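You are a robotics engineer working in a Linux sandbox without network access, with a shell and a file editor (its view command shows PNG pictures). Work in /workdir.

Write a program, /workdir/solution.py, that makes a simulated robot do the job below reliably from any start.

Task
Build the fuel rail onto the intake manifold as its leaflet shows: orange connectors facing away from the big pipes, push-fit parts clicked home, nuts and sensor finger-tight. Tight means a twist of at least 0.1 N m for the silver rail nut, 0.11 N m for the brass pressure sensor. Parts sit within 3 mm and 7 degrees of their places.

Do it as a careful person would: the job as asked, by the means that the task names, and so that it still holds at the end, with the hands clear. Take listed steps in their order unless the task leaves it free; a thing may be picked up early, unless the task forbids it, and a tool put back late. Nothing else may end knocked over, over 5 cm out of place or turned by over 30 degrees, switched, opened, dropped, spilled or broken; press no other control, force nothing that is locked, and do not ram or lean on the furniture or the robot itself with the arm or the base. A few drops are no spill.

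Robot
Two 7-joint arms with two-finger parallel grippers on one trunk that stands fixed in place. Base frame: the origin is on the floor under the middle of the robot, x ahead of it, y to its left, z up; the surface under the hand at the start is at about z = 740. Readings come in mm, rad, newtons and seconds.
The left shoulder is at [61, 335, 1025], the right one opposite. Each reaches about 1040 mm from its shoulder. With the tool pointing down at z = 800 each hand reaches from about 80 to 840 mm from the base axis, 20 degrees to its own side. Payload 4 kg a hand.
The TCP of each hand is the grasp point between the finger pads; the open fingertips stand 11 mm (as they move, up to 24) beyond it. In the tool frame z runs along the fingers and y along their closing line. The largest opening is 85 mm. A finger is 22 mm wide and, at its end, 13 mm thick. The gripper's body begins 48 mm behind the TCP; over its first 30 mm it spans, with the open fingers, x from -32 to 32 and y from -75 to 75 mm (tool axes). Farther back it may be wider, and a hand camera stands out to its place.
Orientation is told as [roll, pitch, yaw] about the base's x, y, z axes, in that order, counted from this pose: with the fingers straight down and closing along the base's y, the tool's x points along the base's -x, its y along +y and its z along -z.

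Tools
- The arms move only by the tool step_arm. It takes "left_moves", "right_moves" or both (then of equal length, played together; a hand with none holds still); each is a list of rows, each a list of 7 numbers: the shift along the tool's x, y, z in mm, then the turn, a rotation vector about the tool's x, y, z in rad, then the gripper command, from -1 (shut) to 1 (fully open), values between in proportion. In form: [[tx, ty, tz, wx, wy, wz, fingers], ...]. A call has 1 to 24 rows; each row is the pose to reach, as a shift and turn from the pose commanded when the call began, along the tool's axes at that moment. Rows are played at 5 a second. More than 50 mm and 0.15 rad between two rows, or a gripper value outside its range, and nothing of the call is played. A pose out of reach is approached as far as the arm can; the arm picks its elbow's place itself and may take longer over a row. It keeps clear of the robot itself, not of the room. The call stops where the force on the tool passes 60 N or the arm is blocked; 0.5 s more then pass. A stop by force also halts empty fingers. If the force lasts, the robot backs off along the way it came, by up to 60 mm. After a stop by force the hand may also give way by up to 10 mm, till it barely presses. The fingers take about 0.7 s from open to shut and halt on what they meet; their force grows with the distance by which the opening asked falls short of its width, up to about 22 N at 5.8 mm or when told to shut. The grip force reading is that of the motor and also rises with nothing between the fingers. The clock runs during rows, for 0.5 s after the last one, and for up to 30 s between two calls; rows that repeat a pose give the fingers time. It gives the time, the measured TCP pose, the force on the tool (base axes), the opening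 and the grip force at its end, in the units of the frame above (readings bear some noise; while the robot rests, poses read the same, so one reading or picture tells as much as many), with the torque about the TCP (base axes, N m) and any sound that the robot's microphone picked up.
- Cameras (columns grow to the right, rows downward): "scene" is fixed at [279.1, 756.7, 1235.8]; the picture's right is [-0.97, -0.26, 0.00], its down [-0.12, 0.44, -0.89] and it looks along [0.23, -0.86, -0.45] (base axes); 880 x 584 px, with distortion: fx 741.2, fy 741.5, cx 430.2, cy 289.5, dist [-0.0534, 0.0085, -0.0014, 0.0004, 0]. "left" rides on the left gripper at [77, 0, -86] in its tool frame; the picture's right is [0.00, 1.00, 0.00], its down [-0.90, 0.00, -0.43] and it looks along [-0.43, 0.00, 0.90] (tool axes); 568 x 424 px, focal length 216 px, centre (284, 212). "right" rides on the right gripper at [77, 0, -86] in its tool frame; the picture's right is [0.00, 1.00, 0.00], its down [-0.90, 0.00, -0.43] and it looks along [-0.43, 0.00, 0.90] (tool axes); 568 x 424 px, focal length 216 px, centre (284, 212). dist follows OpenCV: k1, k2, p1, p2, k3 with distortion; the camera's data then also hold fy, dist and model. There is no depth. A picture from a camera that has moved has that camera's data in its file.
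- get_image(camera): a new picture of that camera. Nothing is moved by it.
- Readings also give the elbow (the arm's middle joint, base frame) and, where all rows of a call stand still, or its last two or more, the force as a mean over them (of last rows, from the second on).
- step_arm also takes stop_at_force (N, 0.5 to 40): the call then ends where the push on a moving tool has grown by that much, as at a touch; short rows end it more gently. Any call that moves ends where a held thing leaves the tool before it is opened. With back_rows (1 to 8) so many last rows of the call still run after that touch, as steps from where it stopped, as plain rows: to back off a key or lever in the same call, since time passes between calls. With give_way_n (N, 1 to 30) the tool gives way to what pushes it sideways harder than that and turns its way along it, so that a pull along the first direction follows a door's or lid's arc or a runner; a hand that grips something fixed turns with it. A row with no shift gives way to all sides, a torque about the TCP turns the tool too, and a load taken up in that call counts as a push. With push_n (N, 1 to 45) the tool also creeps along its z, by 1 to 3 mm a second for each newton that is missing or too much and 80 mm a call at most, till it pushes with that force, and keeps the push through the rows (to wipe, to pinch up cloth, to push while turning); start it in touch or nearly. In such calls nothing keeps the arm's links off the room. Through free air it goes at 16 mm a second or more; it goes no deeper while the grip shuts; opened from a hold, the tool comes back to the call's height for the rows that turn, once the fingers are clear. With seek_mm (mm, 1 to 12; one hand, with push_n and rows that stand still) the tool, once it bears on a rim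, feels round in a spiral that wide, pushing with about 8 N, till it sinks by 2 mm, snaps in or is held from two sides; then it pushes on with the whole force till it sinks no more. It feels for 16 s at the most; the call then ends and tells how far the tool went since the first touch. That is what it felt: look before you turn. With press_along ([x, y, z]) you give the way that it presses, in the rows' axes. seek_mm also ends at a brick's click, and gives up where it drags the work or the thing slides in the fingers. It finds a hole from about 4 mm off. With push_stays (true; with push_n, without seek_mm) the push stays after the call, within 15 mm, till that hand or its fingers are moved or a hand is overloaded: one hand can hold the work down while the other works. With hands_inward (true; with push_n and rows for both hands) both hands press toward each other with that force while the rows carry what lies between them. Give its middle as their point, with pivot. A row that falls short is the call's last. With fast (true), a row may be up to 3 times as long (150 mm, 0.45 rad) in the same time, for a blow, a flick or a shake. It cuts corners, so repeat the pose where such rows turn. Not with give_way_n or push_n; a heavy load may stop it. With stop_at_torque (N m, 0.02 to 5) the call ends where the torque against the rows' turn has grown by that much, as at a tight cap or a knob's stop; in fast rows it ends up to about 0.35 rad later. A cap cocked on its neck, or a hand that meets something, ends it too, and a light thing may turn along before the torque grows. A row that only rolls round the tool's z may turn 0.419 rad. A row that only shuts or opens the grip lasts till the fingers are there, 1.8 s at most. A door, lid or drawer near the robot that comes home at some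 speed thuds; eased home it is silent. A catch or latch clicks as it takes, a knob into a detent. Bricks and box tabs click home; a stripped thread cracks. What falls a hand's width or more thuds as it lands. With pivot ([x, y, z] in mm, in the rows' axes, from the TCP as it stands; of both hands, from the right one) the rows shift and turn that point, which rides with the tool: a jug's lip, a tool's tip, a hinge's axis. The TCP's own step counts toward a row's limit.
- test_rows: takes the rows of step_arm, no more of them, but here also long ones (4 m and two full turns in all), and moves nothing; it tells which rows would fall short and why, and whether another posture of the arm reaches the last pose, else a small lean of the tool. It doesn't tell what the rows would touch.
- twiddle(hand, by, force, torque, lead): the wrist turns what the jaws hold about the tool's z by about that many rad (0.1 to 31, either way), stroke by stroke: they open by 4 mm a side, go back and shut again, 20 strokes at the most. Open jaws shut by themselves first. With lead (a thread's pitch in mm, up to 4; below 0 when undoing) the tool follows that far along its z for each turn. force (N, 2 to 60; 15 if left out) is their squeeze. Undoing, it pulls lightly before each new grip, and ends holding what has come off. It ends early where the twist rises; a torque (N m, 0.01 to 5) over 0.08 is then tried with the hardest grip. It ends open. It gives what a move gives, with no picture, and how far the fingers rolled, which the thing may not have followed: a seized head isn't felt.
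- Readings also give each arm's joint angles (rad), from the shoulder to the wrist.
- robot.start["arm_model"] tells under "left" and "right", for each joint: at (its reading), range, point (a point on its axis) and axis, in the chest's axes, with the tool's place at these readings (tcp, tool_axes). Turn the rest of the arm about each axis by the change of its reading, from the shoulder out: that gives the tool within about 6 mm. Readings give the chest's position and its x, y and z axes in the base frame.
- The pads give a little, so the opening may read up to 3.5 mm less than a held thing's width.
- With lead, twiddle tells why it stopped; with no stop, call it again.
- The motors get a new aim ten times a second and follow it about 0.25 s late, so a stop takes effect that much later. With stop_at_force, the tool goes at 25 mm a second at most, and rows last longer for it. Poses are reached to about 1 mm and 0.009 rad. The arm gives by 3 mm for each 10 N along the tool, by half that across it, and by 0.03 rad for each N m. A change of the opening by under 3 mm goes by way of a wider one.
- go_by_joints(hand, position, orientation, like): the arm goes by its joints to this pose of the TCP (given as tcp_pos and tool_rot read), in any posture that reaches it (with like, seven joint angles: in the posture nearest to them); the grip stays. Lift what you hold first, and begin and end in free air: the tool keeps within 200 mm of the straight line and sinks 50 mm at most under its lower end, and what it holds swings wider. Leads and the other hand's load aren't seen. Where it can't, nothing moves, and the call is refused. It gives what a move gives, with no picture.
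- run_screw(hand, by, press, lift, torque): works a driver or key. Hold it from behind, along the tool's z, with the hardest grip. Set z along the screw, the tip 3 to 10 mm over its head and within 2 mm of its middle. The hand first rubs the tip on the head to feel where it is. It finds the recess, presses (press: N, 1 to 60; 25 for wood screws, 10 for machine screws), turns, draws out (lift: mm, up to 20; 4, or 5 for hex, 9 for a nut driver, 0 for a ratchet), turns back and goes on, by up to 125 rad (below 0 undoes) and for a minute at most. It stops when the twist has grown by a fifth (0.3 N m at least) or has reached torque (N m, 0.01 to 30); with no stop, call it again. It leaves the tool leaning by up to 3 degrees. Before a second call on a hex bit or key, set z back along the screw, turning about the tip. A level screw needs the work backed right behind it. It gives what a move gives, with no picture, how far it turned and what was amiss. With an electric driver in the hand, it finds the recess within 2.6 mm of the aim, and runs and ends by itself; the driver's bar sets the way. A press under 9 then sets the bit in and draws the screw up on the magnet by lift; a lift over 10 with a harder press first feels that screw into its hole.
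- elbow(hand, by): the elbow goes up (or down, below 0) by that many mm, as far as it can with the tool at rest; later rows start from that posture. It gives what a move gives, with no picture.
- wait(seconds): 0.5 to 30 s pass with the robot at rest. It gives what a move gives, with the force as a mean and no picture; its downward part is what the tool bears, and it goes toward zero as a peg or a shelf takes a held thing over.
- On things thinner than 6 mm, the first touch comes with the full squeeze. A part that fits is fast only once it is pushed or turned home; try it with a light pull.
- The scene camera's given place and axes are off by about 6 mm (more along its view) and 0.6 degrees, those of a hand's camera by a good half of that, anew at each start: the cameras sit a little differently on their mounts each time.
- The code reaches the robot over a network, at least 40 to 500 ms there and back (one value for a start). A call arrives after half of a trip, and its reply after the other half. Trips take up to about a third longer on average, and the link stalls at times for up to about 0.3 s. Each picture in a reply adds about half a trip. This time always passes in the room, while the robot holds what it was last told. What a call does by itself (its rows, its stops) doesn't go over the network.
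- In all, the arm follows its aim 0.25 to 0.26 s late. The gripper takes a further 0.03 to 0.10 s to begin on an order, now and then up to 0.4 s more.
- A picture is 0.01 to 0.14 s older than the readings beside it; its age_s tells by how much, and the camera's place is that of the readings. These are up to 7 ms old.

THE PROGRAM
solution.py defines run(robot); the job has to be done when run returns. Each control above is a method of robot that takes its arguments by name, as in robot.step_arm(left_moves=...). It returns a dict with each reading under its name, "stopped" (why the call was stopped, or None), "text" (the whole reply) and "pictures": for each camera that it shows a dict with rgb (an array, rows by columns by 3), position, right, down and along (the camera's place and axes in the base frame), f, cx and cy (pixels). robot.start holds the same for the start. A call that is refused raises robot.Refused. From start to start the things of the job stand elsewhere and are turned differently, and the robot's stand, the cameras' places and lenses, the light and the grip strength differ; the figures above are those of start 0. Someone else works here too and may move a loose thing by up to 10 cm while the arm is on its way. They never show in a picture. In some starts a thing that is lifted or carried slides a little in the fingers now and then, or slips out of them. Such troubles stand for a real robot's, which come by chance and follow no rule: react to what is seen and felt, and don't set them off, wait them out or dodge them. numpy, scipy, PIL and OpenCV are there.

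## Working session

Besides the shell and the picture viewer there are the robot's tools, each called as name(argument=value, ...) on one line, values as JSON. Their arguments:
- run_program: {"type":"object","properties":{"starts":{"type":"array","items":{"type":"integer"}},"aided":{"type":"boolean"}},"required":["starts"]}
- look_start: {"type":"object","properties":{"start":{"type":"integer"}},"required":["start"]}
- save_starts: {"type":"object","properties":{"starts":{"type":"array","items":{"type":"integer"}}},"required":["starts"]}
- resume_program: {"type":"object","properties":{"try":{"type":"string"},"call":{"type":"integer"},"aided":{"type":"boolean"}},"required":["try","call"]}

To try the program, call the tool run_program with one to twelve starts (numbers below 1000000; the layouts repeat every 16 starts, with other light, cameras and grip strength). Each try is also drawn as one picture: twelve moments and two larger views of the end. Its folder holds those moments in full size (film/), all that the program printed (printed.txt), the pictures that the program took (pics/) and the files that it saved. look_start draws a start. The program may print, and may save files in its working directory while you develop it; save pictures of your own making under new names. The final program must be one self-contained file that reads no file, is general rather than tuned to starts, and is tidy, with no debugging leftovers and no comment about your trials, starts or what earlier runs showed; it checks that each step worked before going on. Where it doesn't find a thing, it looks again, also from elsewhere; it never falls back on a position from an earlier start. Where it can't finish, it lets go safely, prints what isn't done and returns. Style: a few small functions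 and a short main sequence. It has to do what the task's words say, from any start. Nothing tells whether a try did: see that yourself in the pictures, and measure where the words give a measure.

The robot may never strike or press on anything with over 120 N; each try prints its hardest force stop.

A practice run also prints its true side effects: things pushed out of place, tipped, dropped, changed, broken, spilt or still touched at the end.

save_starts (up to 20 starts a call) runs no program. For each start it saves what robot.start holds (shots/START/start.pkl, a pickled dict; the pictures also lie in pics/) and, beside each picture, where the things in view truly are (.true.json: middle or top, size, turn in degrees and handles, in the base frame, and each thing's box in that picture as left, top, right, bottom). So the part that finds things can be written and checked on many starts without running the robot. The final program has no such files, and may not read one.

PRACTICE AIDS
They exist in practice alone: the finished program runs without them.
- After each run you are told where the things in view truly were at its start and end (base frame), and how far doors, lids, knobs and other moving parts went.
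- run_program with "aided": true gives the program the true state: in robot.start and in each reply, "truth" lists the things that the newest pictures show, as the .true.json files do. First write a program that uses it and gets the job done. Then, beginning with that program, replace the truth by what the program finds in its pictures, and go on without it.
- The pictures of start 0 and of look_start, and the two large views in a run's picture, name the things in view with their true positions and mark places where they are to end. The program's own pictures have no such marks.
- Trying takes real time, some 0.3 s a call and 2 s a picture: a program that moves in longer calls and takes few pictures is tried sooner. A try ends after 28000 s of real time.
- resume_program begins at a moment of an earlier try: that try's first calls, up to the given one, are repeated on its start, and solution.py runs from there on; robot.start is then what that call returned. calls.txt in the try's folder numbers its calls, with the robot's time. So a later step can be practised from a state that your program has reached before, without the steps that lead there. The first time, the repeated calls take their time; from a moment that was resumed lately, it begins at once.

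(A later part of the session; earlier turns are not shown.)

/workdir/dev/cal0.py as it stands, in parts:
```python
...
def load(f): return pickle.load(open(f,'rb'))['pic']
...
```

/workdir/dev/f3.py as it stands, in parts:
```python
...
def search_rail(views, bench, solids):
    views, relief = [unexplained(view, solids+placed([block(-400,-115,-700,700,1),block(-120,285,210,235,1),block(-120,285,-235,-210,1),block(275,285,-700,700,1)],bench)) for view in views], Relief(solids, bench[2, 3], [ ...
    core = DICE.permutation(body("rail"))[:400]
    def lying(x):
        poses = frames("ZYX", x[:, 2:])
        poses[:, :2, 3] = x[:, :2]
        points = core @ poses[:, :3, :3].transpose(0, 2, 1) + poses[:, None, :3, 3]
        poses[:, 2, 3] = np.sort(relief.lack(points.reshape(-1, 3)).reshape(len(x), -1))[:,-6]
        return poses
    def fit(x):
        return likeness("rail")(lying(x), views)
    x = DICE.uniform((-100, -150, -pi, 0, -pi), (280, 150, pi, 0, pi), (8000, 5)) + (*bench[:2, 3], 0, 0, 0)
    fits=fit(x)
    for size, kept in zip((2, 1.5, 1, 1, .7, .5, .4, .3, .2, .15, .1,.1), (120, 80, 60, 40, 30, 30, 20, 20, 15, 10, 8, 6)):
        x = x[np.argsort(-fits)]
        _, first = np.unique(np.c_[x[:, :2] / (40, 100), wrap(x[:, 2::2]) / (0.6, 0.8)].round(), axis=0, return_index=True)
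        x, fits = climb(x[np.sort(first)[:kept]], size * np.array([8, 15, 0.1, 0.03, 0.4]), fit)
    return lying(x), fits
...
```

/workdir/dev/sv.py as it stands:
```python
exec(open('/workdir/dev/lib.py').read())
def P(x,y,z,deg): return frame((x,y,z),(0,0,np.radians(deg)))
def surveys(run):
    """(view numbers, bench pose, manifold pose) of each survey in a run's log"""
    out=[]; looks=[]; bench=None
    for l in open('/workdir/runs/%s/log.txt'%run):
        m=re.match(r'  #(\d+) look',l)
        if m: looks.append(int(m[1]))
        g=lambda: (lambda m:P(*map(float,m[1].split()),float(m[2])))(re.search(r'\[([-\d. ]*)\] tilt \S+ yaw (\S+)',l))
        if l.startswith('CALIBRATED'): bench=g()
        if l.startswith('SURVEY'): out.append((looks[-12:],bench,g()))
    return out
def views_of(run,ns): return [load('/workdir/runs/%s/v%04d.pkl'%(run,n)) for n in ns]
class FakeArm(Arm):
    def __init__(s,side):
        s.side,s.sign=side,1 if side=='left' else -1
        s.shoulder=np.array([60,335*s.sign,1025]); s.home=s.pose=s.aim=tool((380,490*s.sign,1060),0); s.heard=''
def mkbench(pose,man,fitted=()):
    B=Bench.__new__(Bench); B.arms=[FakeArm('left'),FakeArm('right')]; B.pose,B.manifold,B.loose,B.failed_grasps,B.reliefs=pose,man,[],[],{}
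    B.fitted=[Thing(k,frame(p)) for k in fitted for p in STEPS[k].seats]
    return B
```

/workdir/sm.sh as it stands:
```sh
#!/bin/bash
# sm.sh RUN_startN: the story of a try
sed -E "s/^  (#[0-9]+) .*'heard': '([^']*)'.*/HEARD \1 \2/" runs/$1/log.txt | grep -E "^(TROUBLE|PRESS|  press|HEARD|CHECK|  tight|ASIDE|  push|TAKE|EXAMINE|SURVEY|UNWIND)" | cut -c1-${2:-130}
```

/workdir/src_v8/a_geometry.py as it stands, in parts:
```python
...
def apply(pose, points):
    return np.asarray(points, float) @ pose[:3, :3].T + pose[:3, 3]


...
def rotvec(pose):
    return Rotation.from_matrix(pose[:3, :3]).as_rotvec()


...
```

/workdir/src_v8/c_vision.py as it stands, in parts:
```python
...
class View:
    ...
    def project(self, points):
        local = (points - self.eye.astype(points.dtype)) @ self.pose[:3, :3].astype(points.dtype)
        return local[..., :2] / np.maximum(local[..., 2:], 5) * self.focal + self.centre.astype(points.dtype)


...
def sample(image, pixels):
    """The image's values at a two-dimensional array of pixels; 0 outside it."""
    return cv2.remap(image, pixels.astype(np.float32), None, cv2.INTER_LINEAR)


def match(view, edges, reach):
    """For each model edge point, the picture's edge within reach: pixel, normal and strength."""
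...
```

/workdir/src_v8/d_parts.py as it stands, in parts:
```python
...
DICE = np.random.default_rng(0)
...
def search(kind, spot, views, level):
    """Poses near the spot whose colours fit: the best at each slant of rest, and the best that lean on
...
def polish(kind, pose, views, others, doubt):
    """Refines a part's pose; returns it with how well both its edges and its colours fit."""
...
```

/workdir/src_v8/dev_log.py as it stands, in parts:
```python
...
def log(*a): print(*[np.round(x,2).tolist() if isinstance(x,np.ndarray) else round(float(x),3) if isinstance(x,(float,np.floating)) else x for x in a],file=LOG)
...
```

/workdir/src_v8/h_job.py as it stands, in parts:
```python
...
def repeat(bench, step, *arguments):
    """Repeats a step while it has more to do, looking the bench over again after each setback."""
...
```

View /workdir/pics/s.png

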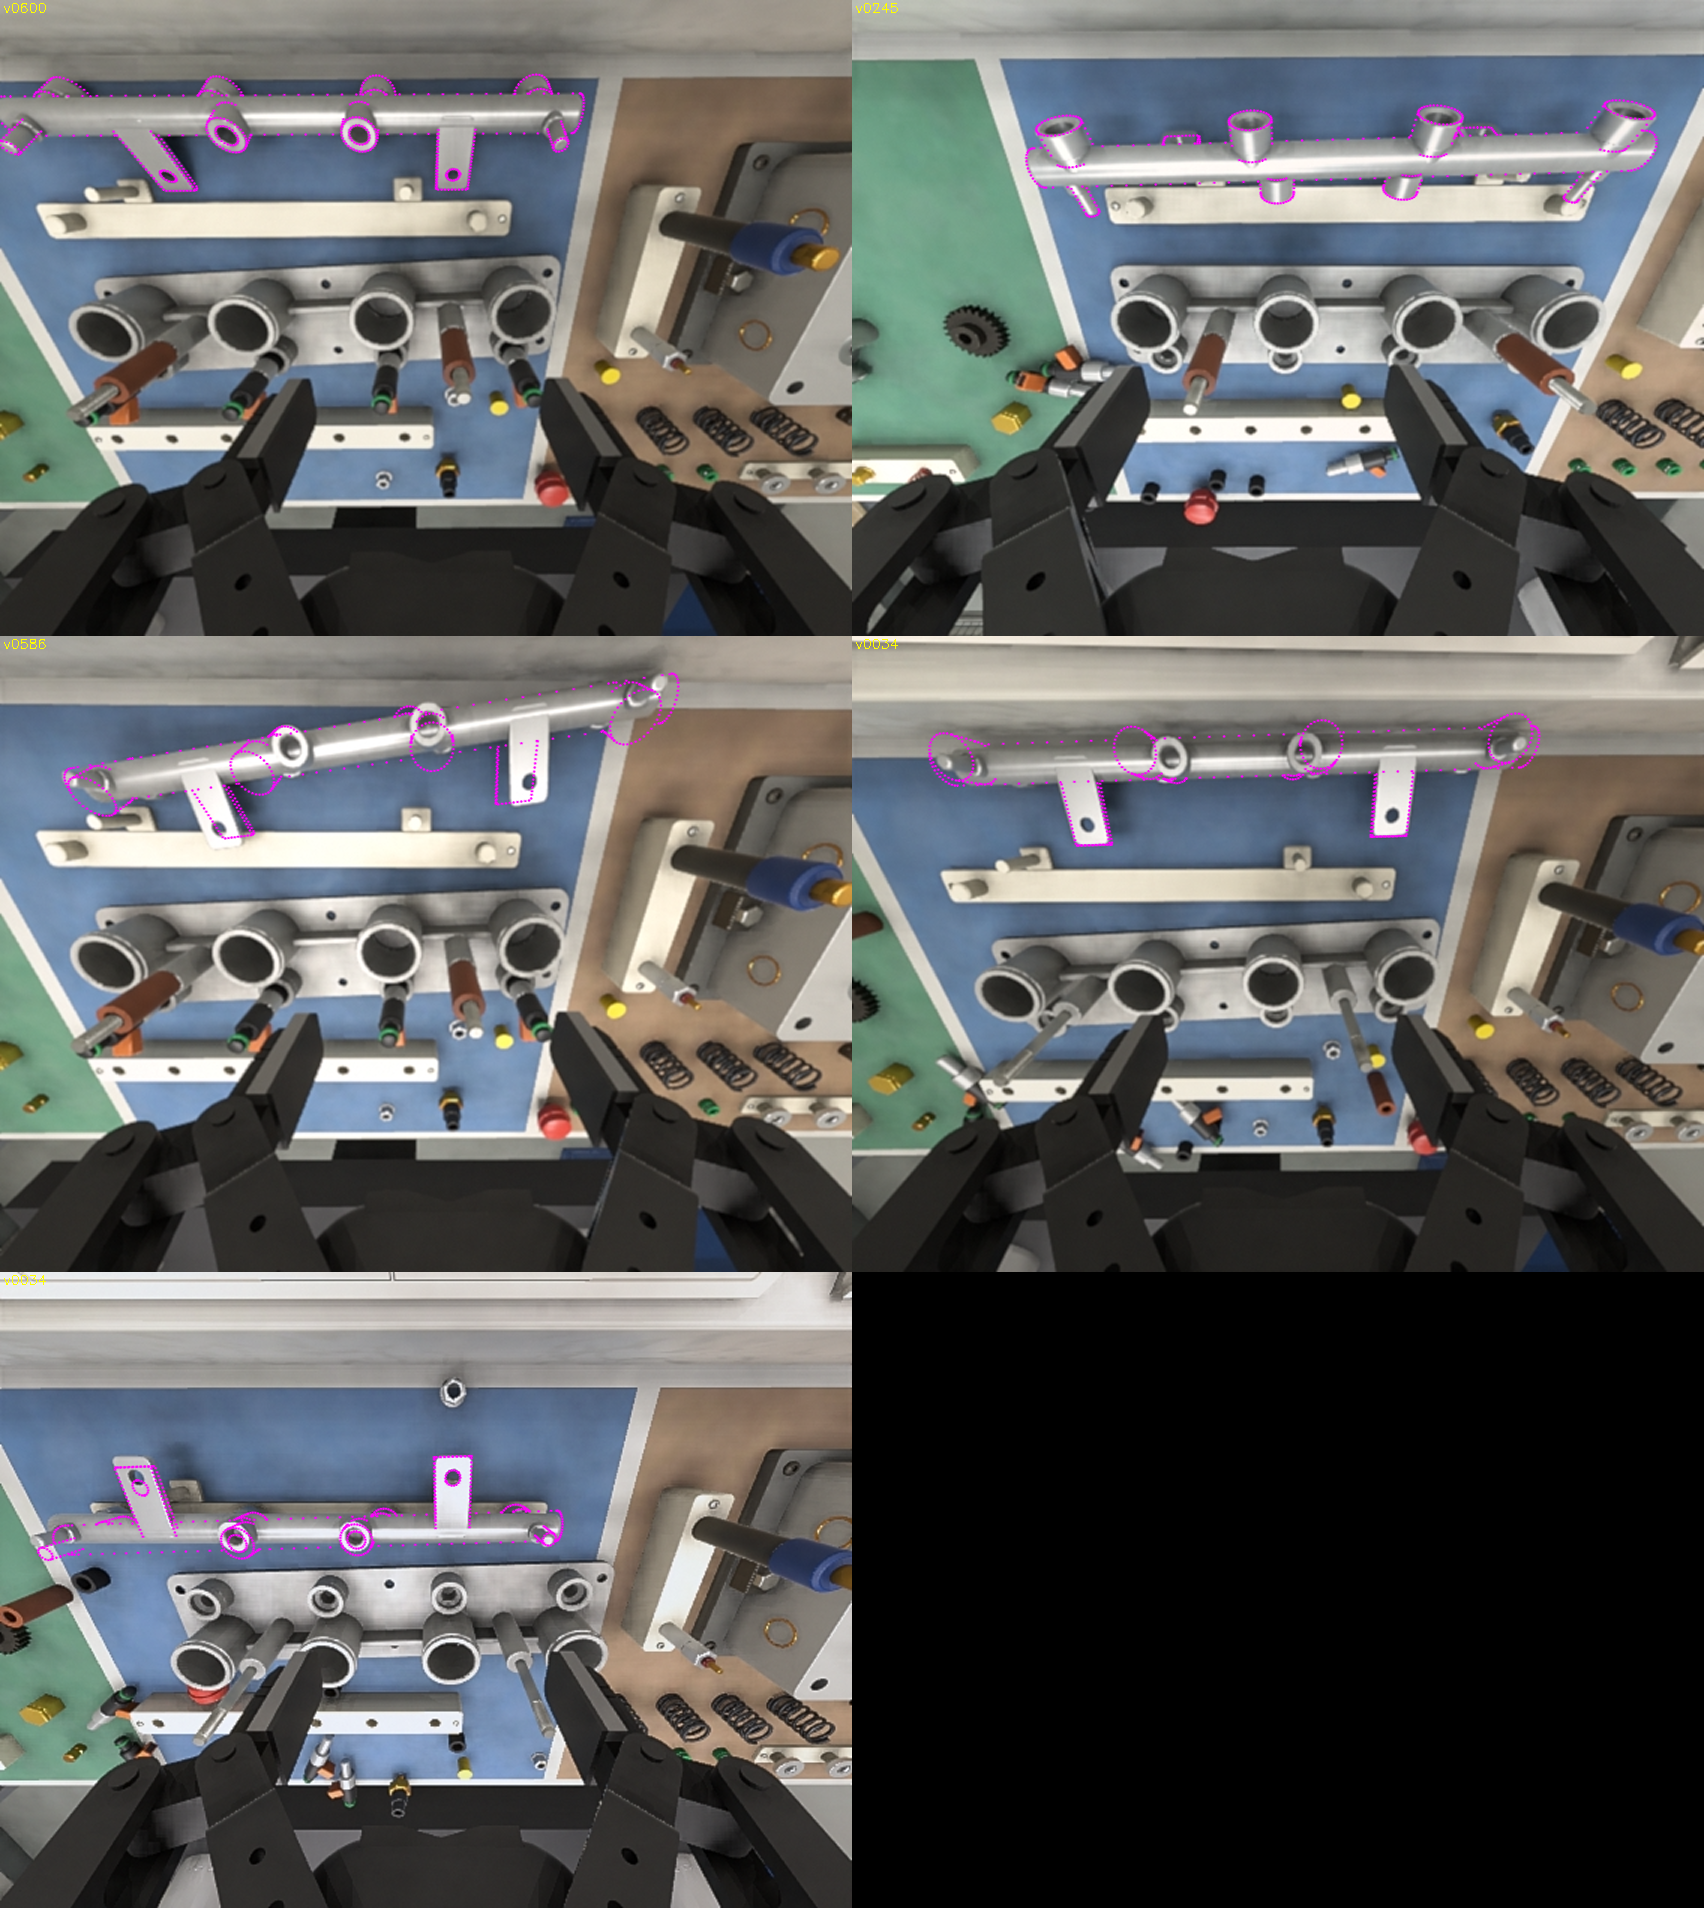

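```bash
cd /workdir; python3 - <<'E'
s=open('dev/f3.py').read()
a=s.index("    fits=fit(x)\n"); b=s.index("CASES=")
s=s[:a]+'''    for size, kept in zip((2, 1.5, 1, 1, .7, .5, .4, .3, .2, .15, .1, 0), (100, 60, 40, 30, 30, 30, 30, 30, 30, 25, 20, 16)):
        x = x[np.argsort(-fit(x))]
        _, first = np.unique(np.c_[x[:, :2] / (50, 300), x[:, 2::2] % (2*pi) / (0.8, 0.5)].round(), axis=0, return_index=True)
        best = x[np.sort(first)[:kept]]
        x = best.repeat(30, 0) + DICE.normal(0, size * np.array([8, 15, 0.1, 0.03, 0.4]), (30 * len(best), 5)) * (DICE.random((30 * len(best), 5)) < .6)
        x[::30] = best
        x[1::6, 2:] = np.c_[x[1::6, 2] + pi, -x[1::6, 3], DICE.uniform(-pi, pi, len(x[1::6]))]
    return lying(best), fit(best)
'''+s[b:]
open('dev/f3.py','w').write(s)
E
python3 dev/f3.py
```

```text
028_start79 7.749176502227783
16.780256509780884
   0 0.66 0.27 ([253.0, -29.0, 22.0], [90.0, 1.0, -33.0]) ([253.0, -29.0, 24.0], [90.0, 0.0, -36.0])
   1 0.66 0.26 ([253.0, -29.0, 22.0], [90.0, -0.0, -29.0]) ([253.0, -29.0, 24.0], [90.0, 0.0, -36.0])
   2 0.39 0.25 ([253.0, -27.0, 23.0], [-90.0, -1.0, -166.0]) ([253.0, -28.0, 23.0], [-90.0, -1.0, -168.0])
   3 0.36 0.24 ([253.0, -27.0, 22.0], [-90.0, 0.0, -174.0]) ([253.0, -28.0, 21.0], [-90.0, -0.0, -176.0])
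020_start2 7.814037799835205
16.74452829360962
   1 0.57 0.20 ([218.0, 19.0, 47.0], [91.0, -1.0, -116.0]) ([218.0, 18.0, 45.0], [91.0, -1.0, -119.0])
   0 0.56 0.23 ([219.0, 21.0, 44.0], [91.0, 0.0, -123.0]) ([218.0, 18.0, 45.0], [91.0, -1.0, -120.0])
   6 0.35 0.19 ([218.0, 22.0, 47.0], [91.0, -1.0, -82.0]) ([218.0, 19.0, 45.0], [91.0, -0.0, -83.0])
   3 0.30 0.20 ([219.0, 22.0, 37.0], [91.0, -2.0, -147.0]) ([218.0, 19.0, 37.0], [91.0, -2.0, -149.0])
027_start63 6.964214563369751
17.404767751693726
   0 0.63 0.23 ([253.0, -61.0, 23.0], [98.0, -0.0, -1.0]) ([253.0, -62.0, 22.0], [98.0, 0.0, -0.0])
   2 0.63 0.22 ([253.0, -62.0, 23.0], [98.0, -1.0, 1.0]) ([253.0, -62.0, 22.0], [98.0, 0.0, -0.0])
   1 0.63 0.23 ([253.0, -61.0, 23.0], [98.0, -0.0, -3.0]) ([253.0, -62.0, 22.0], [98.0, 0.0, -0.0])
   5 0.34 0.20 ([253.0, -63.0, 24.0], [98.0, 0.0, 15.0]) ([253.0, -62.0, 19.0], [98.0, 0.0, 10.0])
028_start79 5.324253559112549
12.117811918258667
   1 0.62 0.16 ([271.0, -57.0, 24.0], [91.0, -0.0, 1.0]) ([271.0, -54.0, 22.0], [91.0, 0.0, -1.0])
   0 0.61 0.16 ([271.0, -54.0, 24.0], [91.0, -0.0, -4.0]) ([271.0, -54.0, 22.0], [91.0, 0.0, -1.0])
   2 0.61 0.16 ([272.0, -55.0, 24.0], [91.0, -0.0, -1.0]) ([271.0, -54.0, 22.0], [91.0, 0.0, -1.0])
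   4 0.37 0.14 ([271.0, -58.0, 26.0], [91.0, 1.0, 16.0]) ([271.0, -56.0, 24.0], [92.0, 1.0, 2.0])
028_start88 5.5677947998046875
12.782514810562134
   4 0.65 0.13 ([189.0, 6.0, 31.0], [-90.0, -2.0, -1.0]) ([190.0, 2.0, 34.0], [-90.0, -0.0, 0.0])
   9 0.64 0.13 ([190.0, 6.0, 32.0], [-89.0, -3.0, -3.0]) ([190.0, 2.0, 34.0], [-90.0, -0.0, 0.0])
   8 0.64 0.13 ([189.0, 2.0, 29.0], [-90.0, 0.0, 1.0]) ([190.0, 2.0, 34.0], [-90.0, -0.0, 0.0])
   6 0.64 0.13 ([190.0, 5.0, 32.0], [-89.0, -2.0, -0.0]) ([190.0, 2.0, 34.0], [-90.0, -0.0, 0.0])
```

```bash
cd /workdir; cat dev/y2.py; ./sm.sh 028_start79 170 | grep -n -B3 -A12 "PRESS" | head -60; python3 dev/y2.py 028_start79 526.6 -173 -87.3 255 2>&1 | tail -30
```

```text
exec(open('/workdir/dev/lib.py').read())
# y2.py RUN x y yaw from : the injector's roll in every later view
d='/workdir/runs/'+sys.argv[1]; x,y,yaw=map(float,sys.argv[2:5]); first=int(sys.argv[5])
P=frame((x,y,754),(0,0,np.radians(yaw)))
for f in sorted(glob.glob(d+'/v*.pkl')):
    if int(f[-8:-4])<first: continue
    v=load(f); c=apply(P,(0,-15,52)); r=norm(v.eye-c)
    if r>260 or not sample(v.clear,v.project(c)[None,None])[0,0]: continue
    p,fit=polish('injector',P,[v],[],(0.4,0.4,2,0.03,0.03,0.2)); off=inv(P)@p
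    print(v.name,v.side,'r %.0f'%r,np.round((v.eye-c)@P[:3,:3]),pstr(off),round(fit,2))
27-TAKE injector right 17 lean 2.396 0.05 T 0.0 [526.6 -172.9 753.6] tilt 0.0 yaw -87.4
28-  push -1.247
29-  push -1.347
30:PRESS injector [526.6 -172.7 753.2] tilt 0.0 yaw -87.3 15 0.06
31-HEARD #254 snap
32-  press 18 1.078 -1
33-CHECK injector 1 [0.2 -0.3 0.4] tilt 0.2 yaw 1.2 0.446 -1
34-EXAMINE injector [459.4 247.9 748.3] tilt 89.9 yaw -63.7 -> [459.7 248.0 748.4] tilt 89.8 yaw -66.9 0.678
35-TAKE injector left 17 lean 0.248 2.301 T 0.2 [336.6 -39.7 747.6] tilt 90.0 yaw 90.0
36-EXAMINE injector [336.6 -39.7 747.6] tilt 90.0 yaw 90.0 -> [336.5 -38.8 748.0] tilt 90.2 yaw -149.7 0.57
37-TAKE injector right 17 lean 30.198 60.0 T 0.0 [434.3 178.1 756.1] tilt 0.0 yaw 90.1
38-EXAMINE injector [434.3 178.1 744.1] tilt 0.0 yaw 90.1 -> [434.7 178.2 745.1] tilt 0.5 yaw 104.2 0.607
39-TAKE injector left 17 lean 0.455 0.072 T 0.0 [512.8 115.5 753.3] tilt 0.1 yaw -87.3
40-HEARD #314 snap
41-  push 0.531
42-CHECK injector 1 [0.3 0.0 0.4] tilt 0.3 yaw 0.4 0.322 -1
v0386 left r 125 [-28.   1. 121.] [-0.2 0.2 0.4] tilt 0.2 yaw 5.4 0.54
v0388 left r 151 [-88.  33. 119.] [1.0 -0.2 1.0] tilt 1.3 yaw 6.3 0.58
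v0395 left r 250 [-190.   93.  132.] [-0.6 0.5 0.9] tilt 1.3 yaw 3.4 0.43
v0401 left r 253 [-192.   93.  137.] [-0.4 0.6 1.0] tilt 1.0 yaw 3.7 0.44
v0424 right r 211 [-156.   72.  123.] [-0.2 0.0 -0.2] tilt 0.7 yaw 3.1 0.49
v0441 right r 194 [-61.  10. 184.] [0.4 -0.1 -0.7] tilt 0.6 yaw 3.6 0.57
v0443 right r 245 [-64. 149. 184.] [-0.0 -0.4 0.7] tilt 0.6 yaw 5.6 0.47
v0445 right r 232 [ 96. 102. 185.] [-0.7 -0.5 0.9] tilt 0.8 yaw 4.3 0.45
v0447 right r 205 [ 91.  -7. 184.] [-0.6 -0.5 -0.4] tilt 0.6 yaw 7.8 0.47
v0481 right r 223 [-107.   61.  186.] [0.9 -0.3 0.0] tilt 1.1 yaw 7.6 0.51
v0485 right r 244 [ 46. 156. 182.] [-0.4 -0.1 0.8] tilt 0.2 yaw 2.8 0.46
v0487 right r 194 [ 44.  46. 184.] [-0.5 -0.4 0.3] tilt 0.7 yaw 5.7 0.56
v0494 right r 195 [-61.  10. 185.] [0.3 0.2 -1.1] tilt 0.6 yaw 4.6 0.53
v0496 right r 245 [-66. 150. 182.] [-0.4 -0.1 0.5] tilt 0.9 yaw 6.3 0.48
v0498 right r 229 [ 93. 103. 183.] [-0.9 -0.7 0.8] tilt 1.3 yaw 2.4 0.48
v0500 right r 205 [ 90.  -7. 184.] [-0.5 -0.4 -0.3] tilt 0.5 yaw 7.4 0.47
v0533 right r 222 [-108.   62.  184.] [1.0 -0.3 0.0] tilt 1.2 yaw 4.1 0.51
v0537 right r 245 [ 48. 154. 184.] [-0.1 0.1 0.5] tilt 0.5 yaw 5.9 0.5
v0539 right r 192 [ 40.  46. 182.] [-0.5 -0.4 0.6] tilt 0.5 yaw 6.3 0.54
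v0546 right r 192 [-59.  10. 182.] [-0.1 0.7 -0.9] tilt 0.6 yaw 5.6 0.51
v0548 right r 245 [-63. 150. 183.] [-0.1 -0.0 1.0] tilt 0.7 yaw 5.4 0.44
v0550 right r 231 [ 94. 103. 184.] [-0.9 -0.6 1.0] tilt 1.2 yaw 3.2 0.51
v0552 right r 203 [ 89.  -7. 183.] [-0.7 -0.4 -0.3] tilt 0.7 yaw 7.8 0.48
v0585 right r 221 [-106.   61.  184.] [0.9 -0.4 0.4] tilt 1.2 yaw 5.4 0.51
v0589 right r 245 [ 47. 154. 186.] [-0.3 0.2 0.4] tilt 0.5 yaw 5.8 0.5
v0591 right r 194 [ 41.  44. 184.] [-0.8 -0.0 0.5] tilt 0.7 yaw 6.3 0.56
v0598 right r 192 [-62.   9. 182.] [0.6 0.0 -0.6] tilt 0.8 yaw 4.6 0.56
v0600 right r 246 [-62. 151. 183.] [-0.2 0.1 0.7] tilt 0.7 yaw 4.3 0.43
v0602 right r 231 [ 95. 103. 184.] [-1.1 -0.3 1.0] tilt 1.3 yaw 3.6 0.5
v0604 right r 204 [ 89.  -5. 184.] [-0.6 -0.3 -0.5] tilt 0.6 yaw 6.7 0.46
```

```bash
cd /workdir; cat > dev/y3.py <<'E'
exec(open('/workdir/dev/sv.py').read())
# the injector checks of a run against later pictures
for d in sorted(sum((glob.glob('/workdir/runs/%s*'%a) for a in sys.argv[1:]),[])):
    L=open(d+'/log.txt').read().split('\n'); looks=[]; checks=[]; end=None
    for i,l in enumerate(L):
        m=re.match(r'  #(\d+) look',l)
        if m: looks.append(int(m[1]))
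        if l.startswith('EXAMINE injector'): ex=l
        if l.startswith('TAKE injector'): m=re.search(r'\[([-\d. ]*)\] tilt \S+ yaw (\S+)',l); goal=P(*map(float,m[1].split()),float(m[2])); pr=False; ih=[]
        if l.startswith('PRESS injector'): pr=True
        if l.startswith('  inhand'): ih=l
        if l.startswith('CHECK injector'): checks.append((goal,looks[-1],int(l.split()[2]),float(l.split()[-3]),float(l.split()[-2]),pr,re.search(r'-> .*tilt (\S+) yaw \S+ (\S+)',ex).groups()))
        if l.startswith('TAKE nut') and end is None: end=looks[-1]
    vs={n:load(d+'/v%04d.pkl'%n) for n in looks if checks and checks[0][1]<=n<=(end or checks[-1][1]+200)}
    for G,n,k,yaw,fit,pr,ex in checks:
        c=apply(G,(0,-15,52))
        good=[v for m,v in vs.items() if m>n and norm(v.eye-c)<230 and sample(v.clear,v.project(c)[None,None])[0,0] and (v.eye-c)@G[:3,1]<60]
        est=[np.degrees(rotvec(inv(G)@polish('injector',G,[v],[],(0.4,0.4,2,0.03,0.03,0.2))[0])[2]) for v in good[:8]]
        print(d[-11:],n,k,'check %.1f fit %.2f'%(yaw,fit),'P' if pr else ' ',ex,np.round((vs[n].eye-c)@G[:3,:3]),'later',np.round(np.median(est),1) if est else None,np.round(est).astype(int).tolist())
E
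(timeout 560 python3 dev/y3.py 027 > /tmp/y27.txt 2>&1 &) ; timeout 560 python3 dev/y3.py 028; cat /tmp/y27.txt
```

```text
028_start64 241 1 check -0.7 fit 0.33   ('0.6', '0.515') [ -1. -66. 144.] later 0.8 [2, 0, 1, 6, -1, 1, 0, 1]
028_start64 278 1 check -0.8 fit 0.59   ('0.8', '0.549') [  2.  99. 142.] later 0.8 [0, 1, 2, 1, 1, 0, 1, 3]
028_start64 319 1 check 1.9 fit 0.37   ('0.8', '0.532') [ -2. -65. 145.] later -1.5 [-1]
028_start64 378 1 check -2.3 fit 0.59   ('0.7', '0.553') [  2. 101. 142.] later None []
028_start67 237 1 check -1.1 fit 0.62   ('0.9', '0.595') [  3.  92. 139.] later 0.5 [3, 1, -1, -2, 1, 2, 0, -1]
028_start67 295 1 check 0.1 fit 0.63   ('0.8', '0.622') [  2.  93. 131.] later 0.6 [-2, -1, 2, -2, 2, 29]
028_start67 351 1 check -0.3 fit 0.61   ('0.6', '0.604') [  2.  91. 138.] later 81.4 [81]
028_start67 388 1 check -1.1 fit 0.58   ('0.8', '0.611') [  2.  92. 138.] later None []
028_start68 326 1 check -0.4 fit 0.58   ('0.8', '0.523') [  2.  96. 147.] later -3.1 [-5, -4, -3, 1, -2]
028_start68 448 1 check -0.3 fit 0.31   ('0.6', '0.549') [  1. -60. 139.] later 1.7 [2, 3, 1, 1, 88, 78, -7, 0]
028_start68 510 1 check -0.1 fit 0.61   ('0.8', '0.554') [  2.  94. 146.] later 0.9 [2, 1, 0, -1, 1, -3, 42, 30]
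028_start68 551 1 check 1.7 fit 0.52   ('0.7', '0.562') [  2.  14. 166.] later None []
028_start73 276 1 check 0.5 fit 0.43   ('0.1', '0.587') [ -1. -61. 141.] later 0.1 [-1, 2, -3, 0, 0, 1, 2, 0]
028_start73 377 1 check -2.7 fit 0.63   ('0.7', '0.615') [  0.  96. 140.] later -1.7 [-5, -2, -1, -1]
028_start73 470 1 check -1.5 fit 0.64 P ('0.6', '0.628') [ 67.  55. 155.] later -2.2 [-2, -2]
028_start73 508 1 check 0.6 fit 0.62   ('0.8', '0.635') [ -1.  94. 138.] later 0.6 [1, 0]
028_start74 305 1 check 1.7 fit 0.37   ('0.6', '0.515') [ -1. -60. 133.] later 1.0 [1, -2, 4, 1, 0, 1, 5, 1]
028_start74 347 1 check -0.3 fit 0.53   ('0.7', '0.563') [ -0.  92. 135.] later 1.1 [-2, -1, 3, 3]
028_start74 389 1 check 1.5 fit 0.33   ('0.8', '0.514') [ -0. -59. 132.] later 3.9 [4, 4, 3, 4, -2]
028_start74 442 1 check 0.4 fit 0.34   ('0.7', '0.47') [ -1. -57. 135.] later 0.1 [-1, 1]
028_start75 197 1 check -1.2 fit 0.52   ('5.7', '0.522') [  2.  55. 156.] later -1.8 [0, 0, 0, -3, -5, -1, -3, -4]
028_start75 261 1 check 2.9 fit 0.41   ('0.1', '0.538') [ -1. -61. 139.] later 1.5 [0, 4, 1]
028_start75 322 1 check -1.8 fit 0.32   ('0.6', '0.539') [ -1. -64. 138.] later -0.9 [0, -1, 0, -3, -3]
028_start75 386 1 check -0.5 fit 0.56   ('1.1', '0.567') [  4.  57. 157.] later None []
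028_start77 244 1 check -0.3 fit 0.61   ('1.2', '0.512') [  2.  89. 131.] later -0.3 [0, 0, 0, 1, -1, -2, -4, 0]
028_start77 289 1 check 0.6 fit 0.33   ('0.6', '0.471') [ -2. -53. 133.] later 0.6 [-2, -1, 0, 2, 1, -1, 1, 2]
028_start77 350 1 check -2.6 fit 0.33   ('0.8', '0.475') [ -2. -55. 135.] later -1.4 [-1, 0, -2, -3]
028_start77 410 1 check 0.8 fit 0.49   ('0.7', '0.589') [  2.  88. 133.] later 1.4 [1]
028_start79 256 1 check 1.2 fit 0.45 P ('2.4', '0.506') [ -2.  93. 153.] later 5.4 [5, 5, 7, 3, 6, 6, 4, 8]
028_start79 317 1 check 0.4 fit 0.32   ('0.5', '0.607') [  0. -60. 139.] later 1.3 [-1, -1, 3, -1, 2, 3, 2, 1]
028_start79 361 1 check -0.4 fit 0.53   ('0.7', '0.607') [ -1.  96. 137.] later -0.6 [-1, 0, -1, -1, 0, -3, 0, -3]
028_start79 401 1 check 0.0 fit 0.60   ('0.7', '0.582') [  1.  93. 137.] later -0.1 [-3, -1, 3, 0, 0, 0, -2]
028_start81 277 1 check 0.1 fit 0.41   ('6.2', '0.347') [ -1.  52. 151.] later -5.7 [-1, -4, -9, -8, -6, -6]
028_start81 344 1 check 5.3 fit 0.43   ('1.7', '0.403') [  0.  92. 134.] later 2.4 [1, 6, 5, 2, 2, 3, 1, -1]
028_start81 353 3 check 5.4 fit 0.39   ('1.7', '0.403') [-75.  89. 155.] later 2.4 [6, 5, 2, 2, 3, 1, -1, 0]
028_start81 408 1 check 1.3 fit 0.40   ('1.1', '0.397') [  0.  92. 136.] later -0.0 [2, 2, 1, 0, 0, -1, 0, -1]
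028_start81 477 1 check -0.3 fit 0.29   ('1.2', '0.477') [ -1. -65. 142.] later -0.1 [-1, 0, -1, 1]
028_start81 549 1 check 0.8 fit 0.40   ('1.3', '0.421') [  1.  93. 136.] later None []
028_start82 233 1 check 1.1 fit 0.35   ('0.3', '0.586') [ -1. -56. 140.] later -1.9 [-2, -2, 2, -2, -1]
028_start82 281 1 check 0.1 fit 0.35   ('1.3', '0.493') [  2. -62. 144.] later -1.1 [-2, 0, -1]
028_start82 360 1 check 1.1 fit 0.31   ('0.4', '0.505') [  3. -65. 143.] later -2.2 [-1, -2, -3]
028_start82 406 1 check -0.1 fit 0.60   ('1.3', '0.511') [ -0.  90. 135.] later 2.2 [2]
028_start92 286 1 check -2.8 fit 0.49   ('1.0', '0.511') [  1.  90. 137.] later -1.5 [-5, -1, 0]
028_start92 349 1 check 0.8 fit 0.55   ('1.0', '0.492') [  2.  91. 135.] later 1.1 [7, 0, 0, 1, 1, 1, 3, 4]
028_start92 414 1 check -0.4 fit 0.51   ('1.0', '0.48') [  2.  93. 130.] later -7.4 [-18, -1, -1, -13]
028_start92 459 1 check -0.7 fit 0.43   ('2.0', '0.479') [  1.  97. 128.] later None []
027_start51 234 1 check 0.9 fit 0.40   ('0.7', '0.583') [  4. -61. 145.] later 1.4 [3, 0, 7, 0, 2, 0, 0, 89]
027_start51 335 1 check -1.6 fit 0.63   ('0.9', '0.592') [ -3.  96. 143.] later -0.3 [2, 0, -1, 0, 0, -1, -2, 0]
027_start51 372 1 check 0.1 fit 0.60   ('0.6', '0.59') [ -4.  95. 144.] later -2.2 [-4, 0, -2, -2, -3, 42]
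027_start51 472 1 check 1.5 fit 0.58   ('0.7', '0.614') [ -2.  96. 141.] later None []
027_start52 254 1 check -0.0 fit 0.53   ('0.6', '0.484') [  1.  90. 130.] later -1.3 [0, -2, -3, 2, -2, 0, -1]
027_start52 330 1 check -2.6 fit 0.35   ('0.3', '0.594') [ -2. -62. 145.] later -2.9 [-3, -4, -3, -3, 0, 84, 75, -10]
027_start52 403 1 check -0.2 fit 0.52   ('1.0', '0.457') [ -0.  93. 123.] later 0.4 [0, 0, -1, -1, 3, 1, 48, 23]
027_start52 444 1 check -1.9 fit 0.44   ('0.6', '0.613') [  0.  13. 150.] later -106.6 [-107]
027_start53 279 1 check -0.7 fit 0.63   ('0.8', '0.556') [ -5.  98. 144.] later -0.7 [-14, 0, 1, 1, -1, 0, -2, -4]
027_start53 316 1 check 1.7 fit 0.59   ('0.9', '0.568') [ -4.  99. 144.] later 0.4 [1, 1, 0, -2]
027_start53 389 1 check 3.5 fit 0.35   ('0.7', '0.612') [  5. -64. 151.] later 3.8 [4, 6, 4, 6, -4]
027_start53 437 1 check 0.0 fit 0.00 P ('0.4', '0.55') [-584.  -31.  346.] later 5.3 [6, 4]
027_start53 444 3 check 3.0 fit 0.55 P ('0.4', '0.55') [ -3. 124. 179.] later 5.3 [6, 4]
027_start61 475 1 check 0.5 fit 0.30   ('1.5', '0.447') [  0. -57. 132.] later 0.1 [-7, -2, 0, 0, 3, 2, 1, -1]
027_start61 579 1 check -5.9 fit 0.33   ('1.7', '0.434') [  1. -64. 140.] later -2.3 [-8, -7, -5, -8, 1, 3, 3, 0]
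027_start61 586 3 check -6.9 fit 0.41   ('1.7', '0.434') [-75.  88. 155.] later 0.4 [-7, -5, -8, 1, 3, 3, 0, 0]
027_start61 639 1 check -0.4 fit 0.56   ('0.6', '0.563') [  1.  54. 157.] later 1.0 [3, 3, 0, 0, 3, 0, -1, 2]
027_start61 748 1 check 1.5 fit 0.60   ('1.2', '0.541') [ -4.  96. 135.] later 0.6 [1, 0, 1, 1, -1, 1, 1]
Traceback (most recent call last):
  File "/workdir/dev/y3.py", line 19, in <module>
    print(d[-11:],n,k,'check %.1f fit %.2f'%(yaw,fit),'P' if pr else ' ',ex,np.round((vs[n].eye-c)@G[:3,:3]),'later',np.round(np.median(est),1) if est else None,np.round(est).astype(int).tolist())
                                                                                      ~~^^^
KeyError: 263
```

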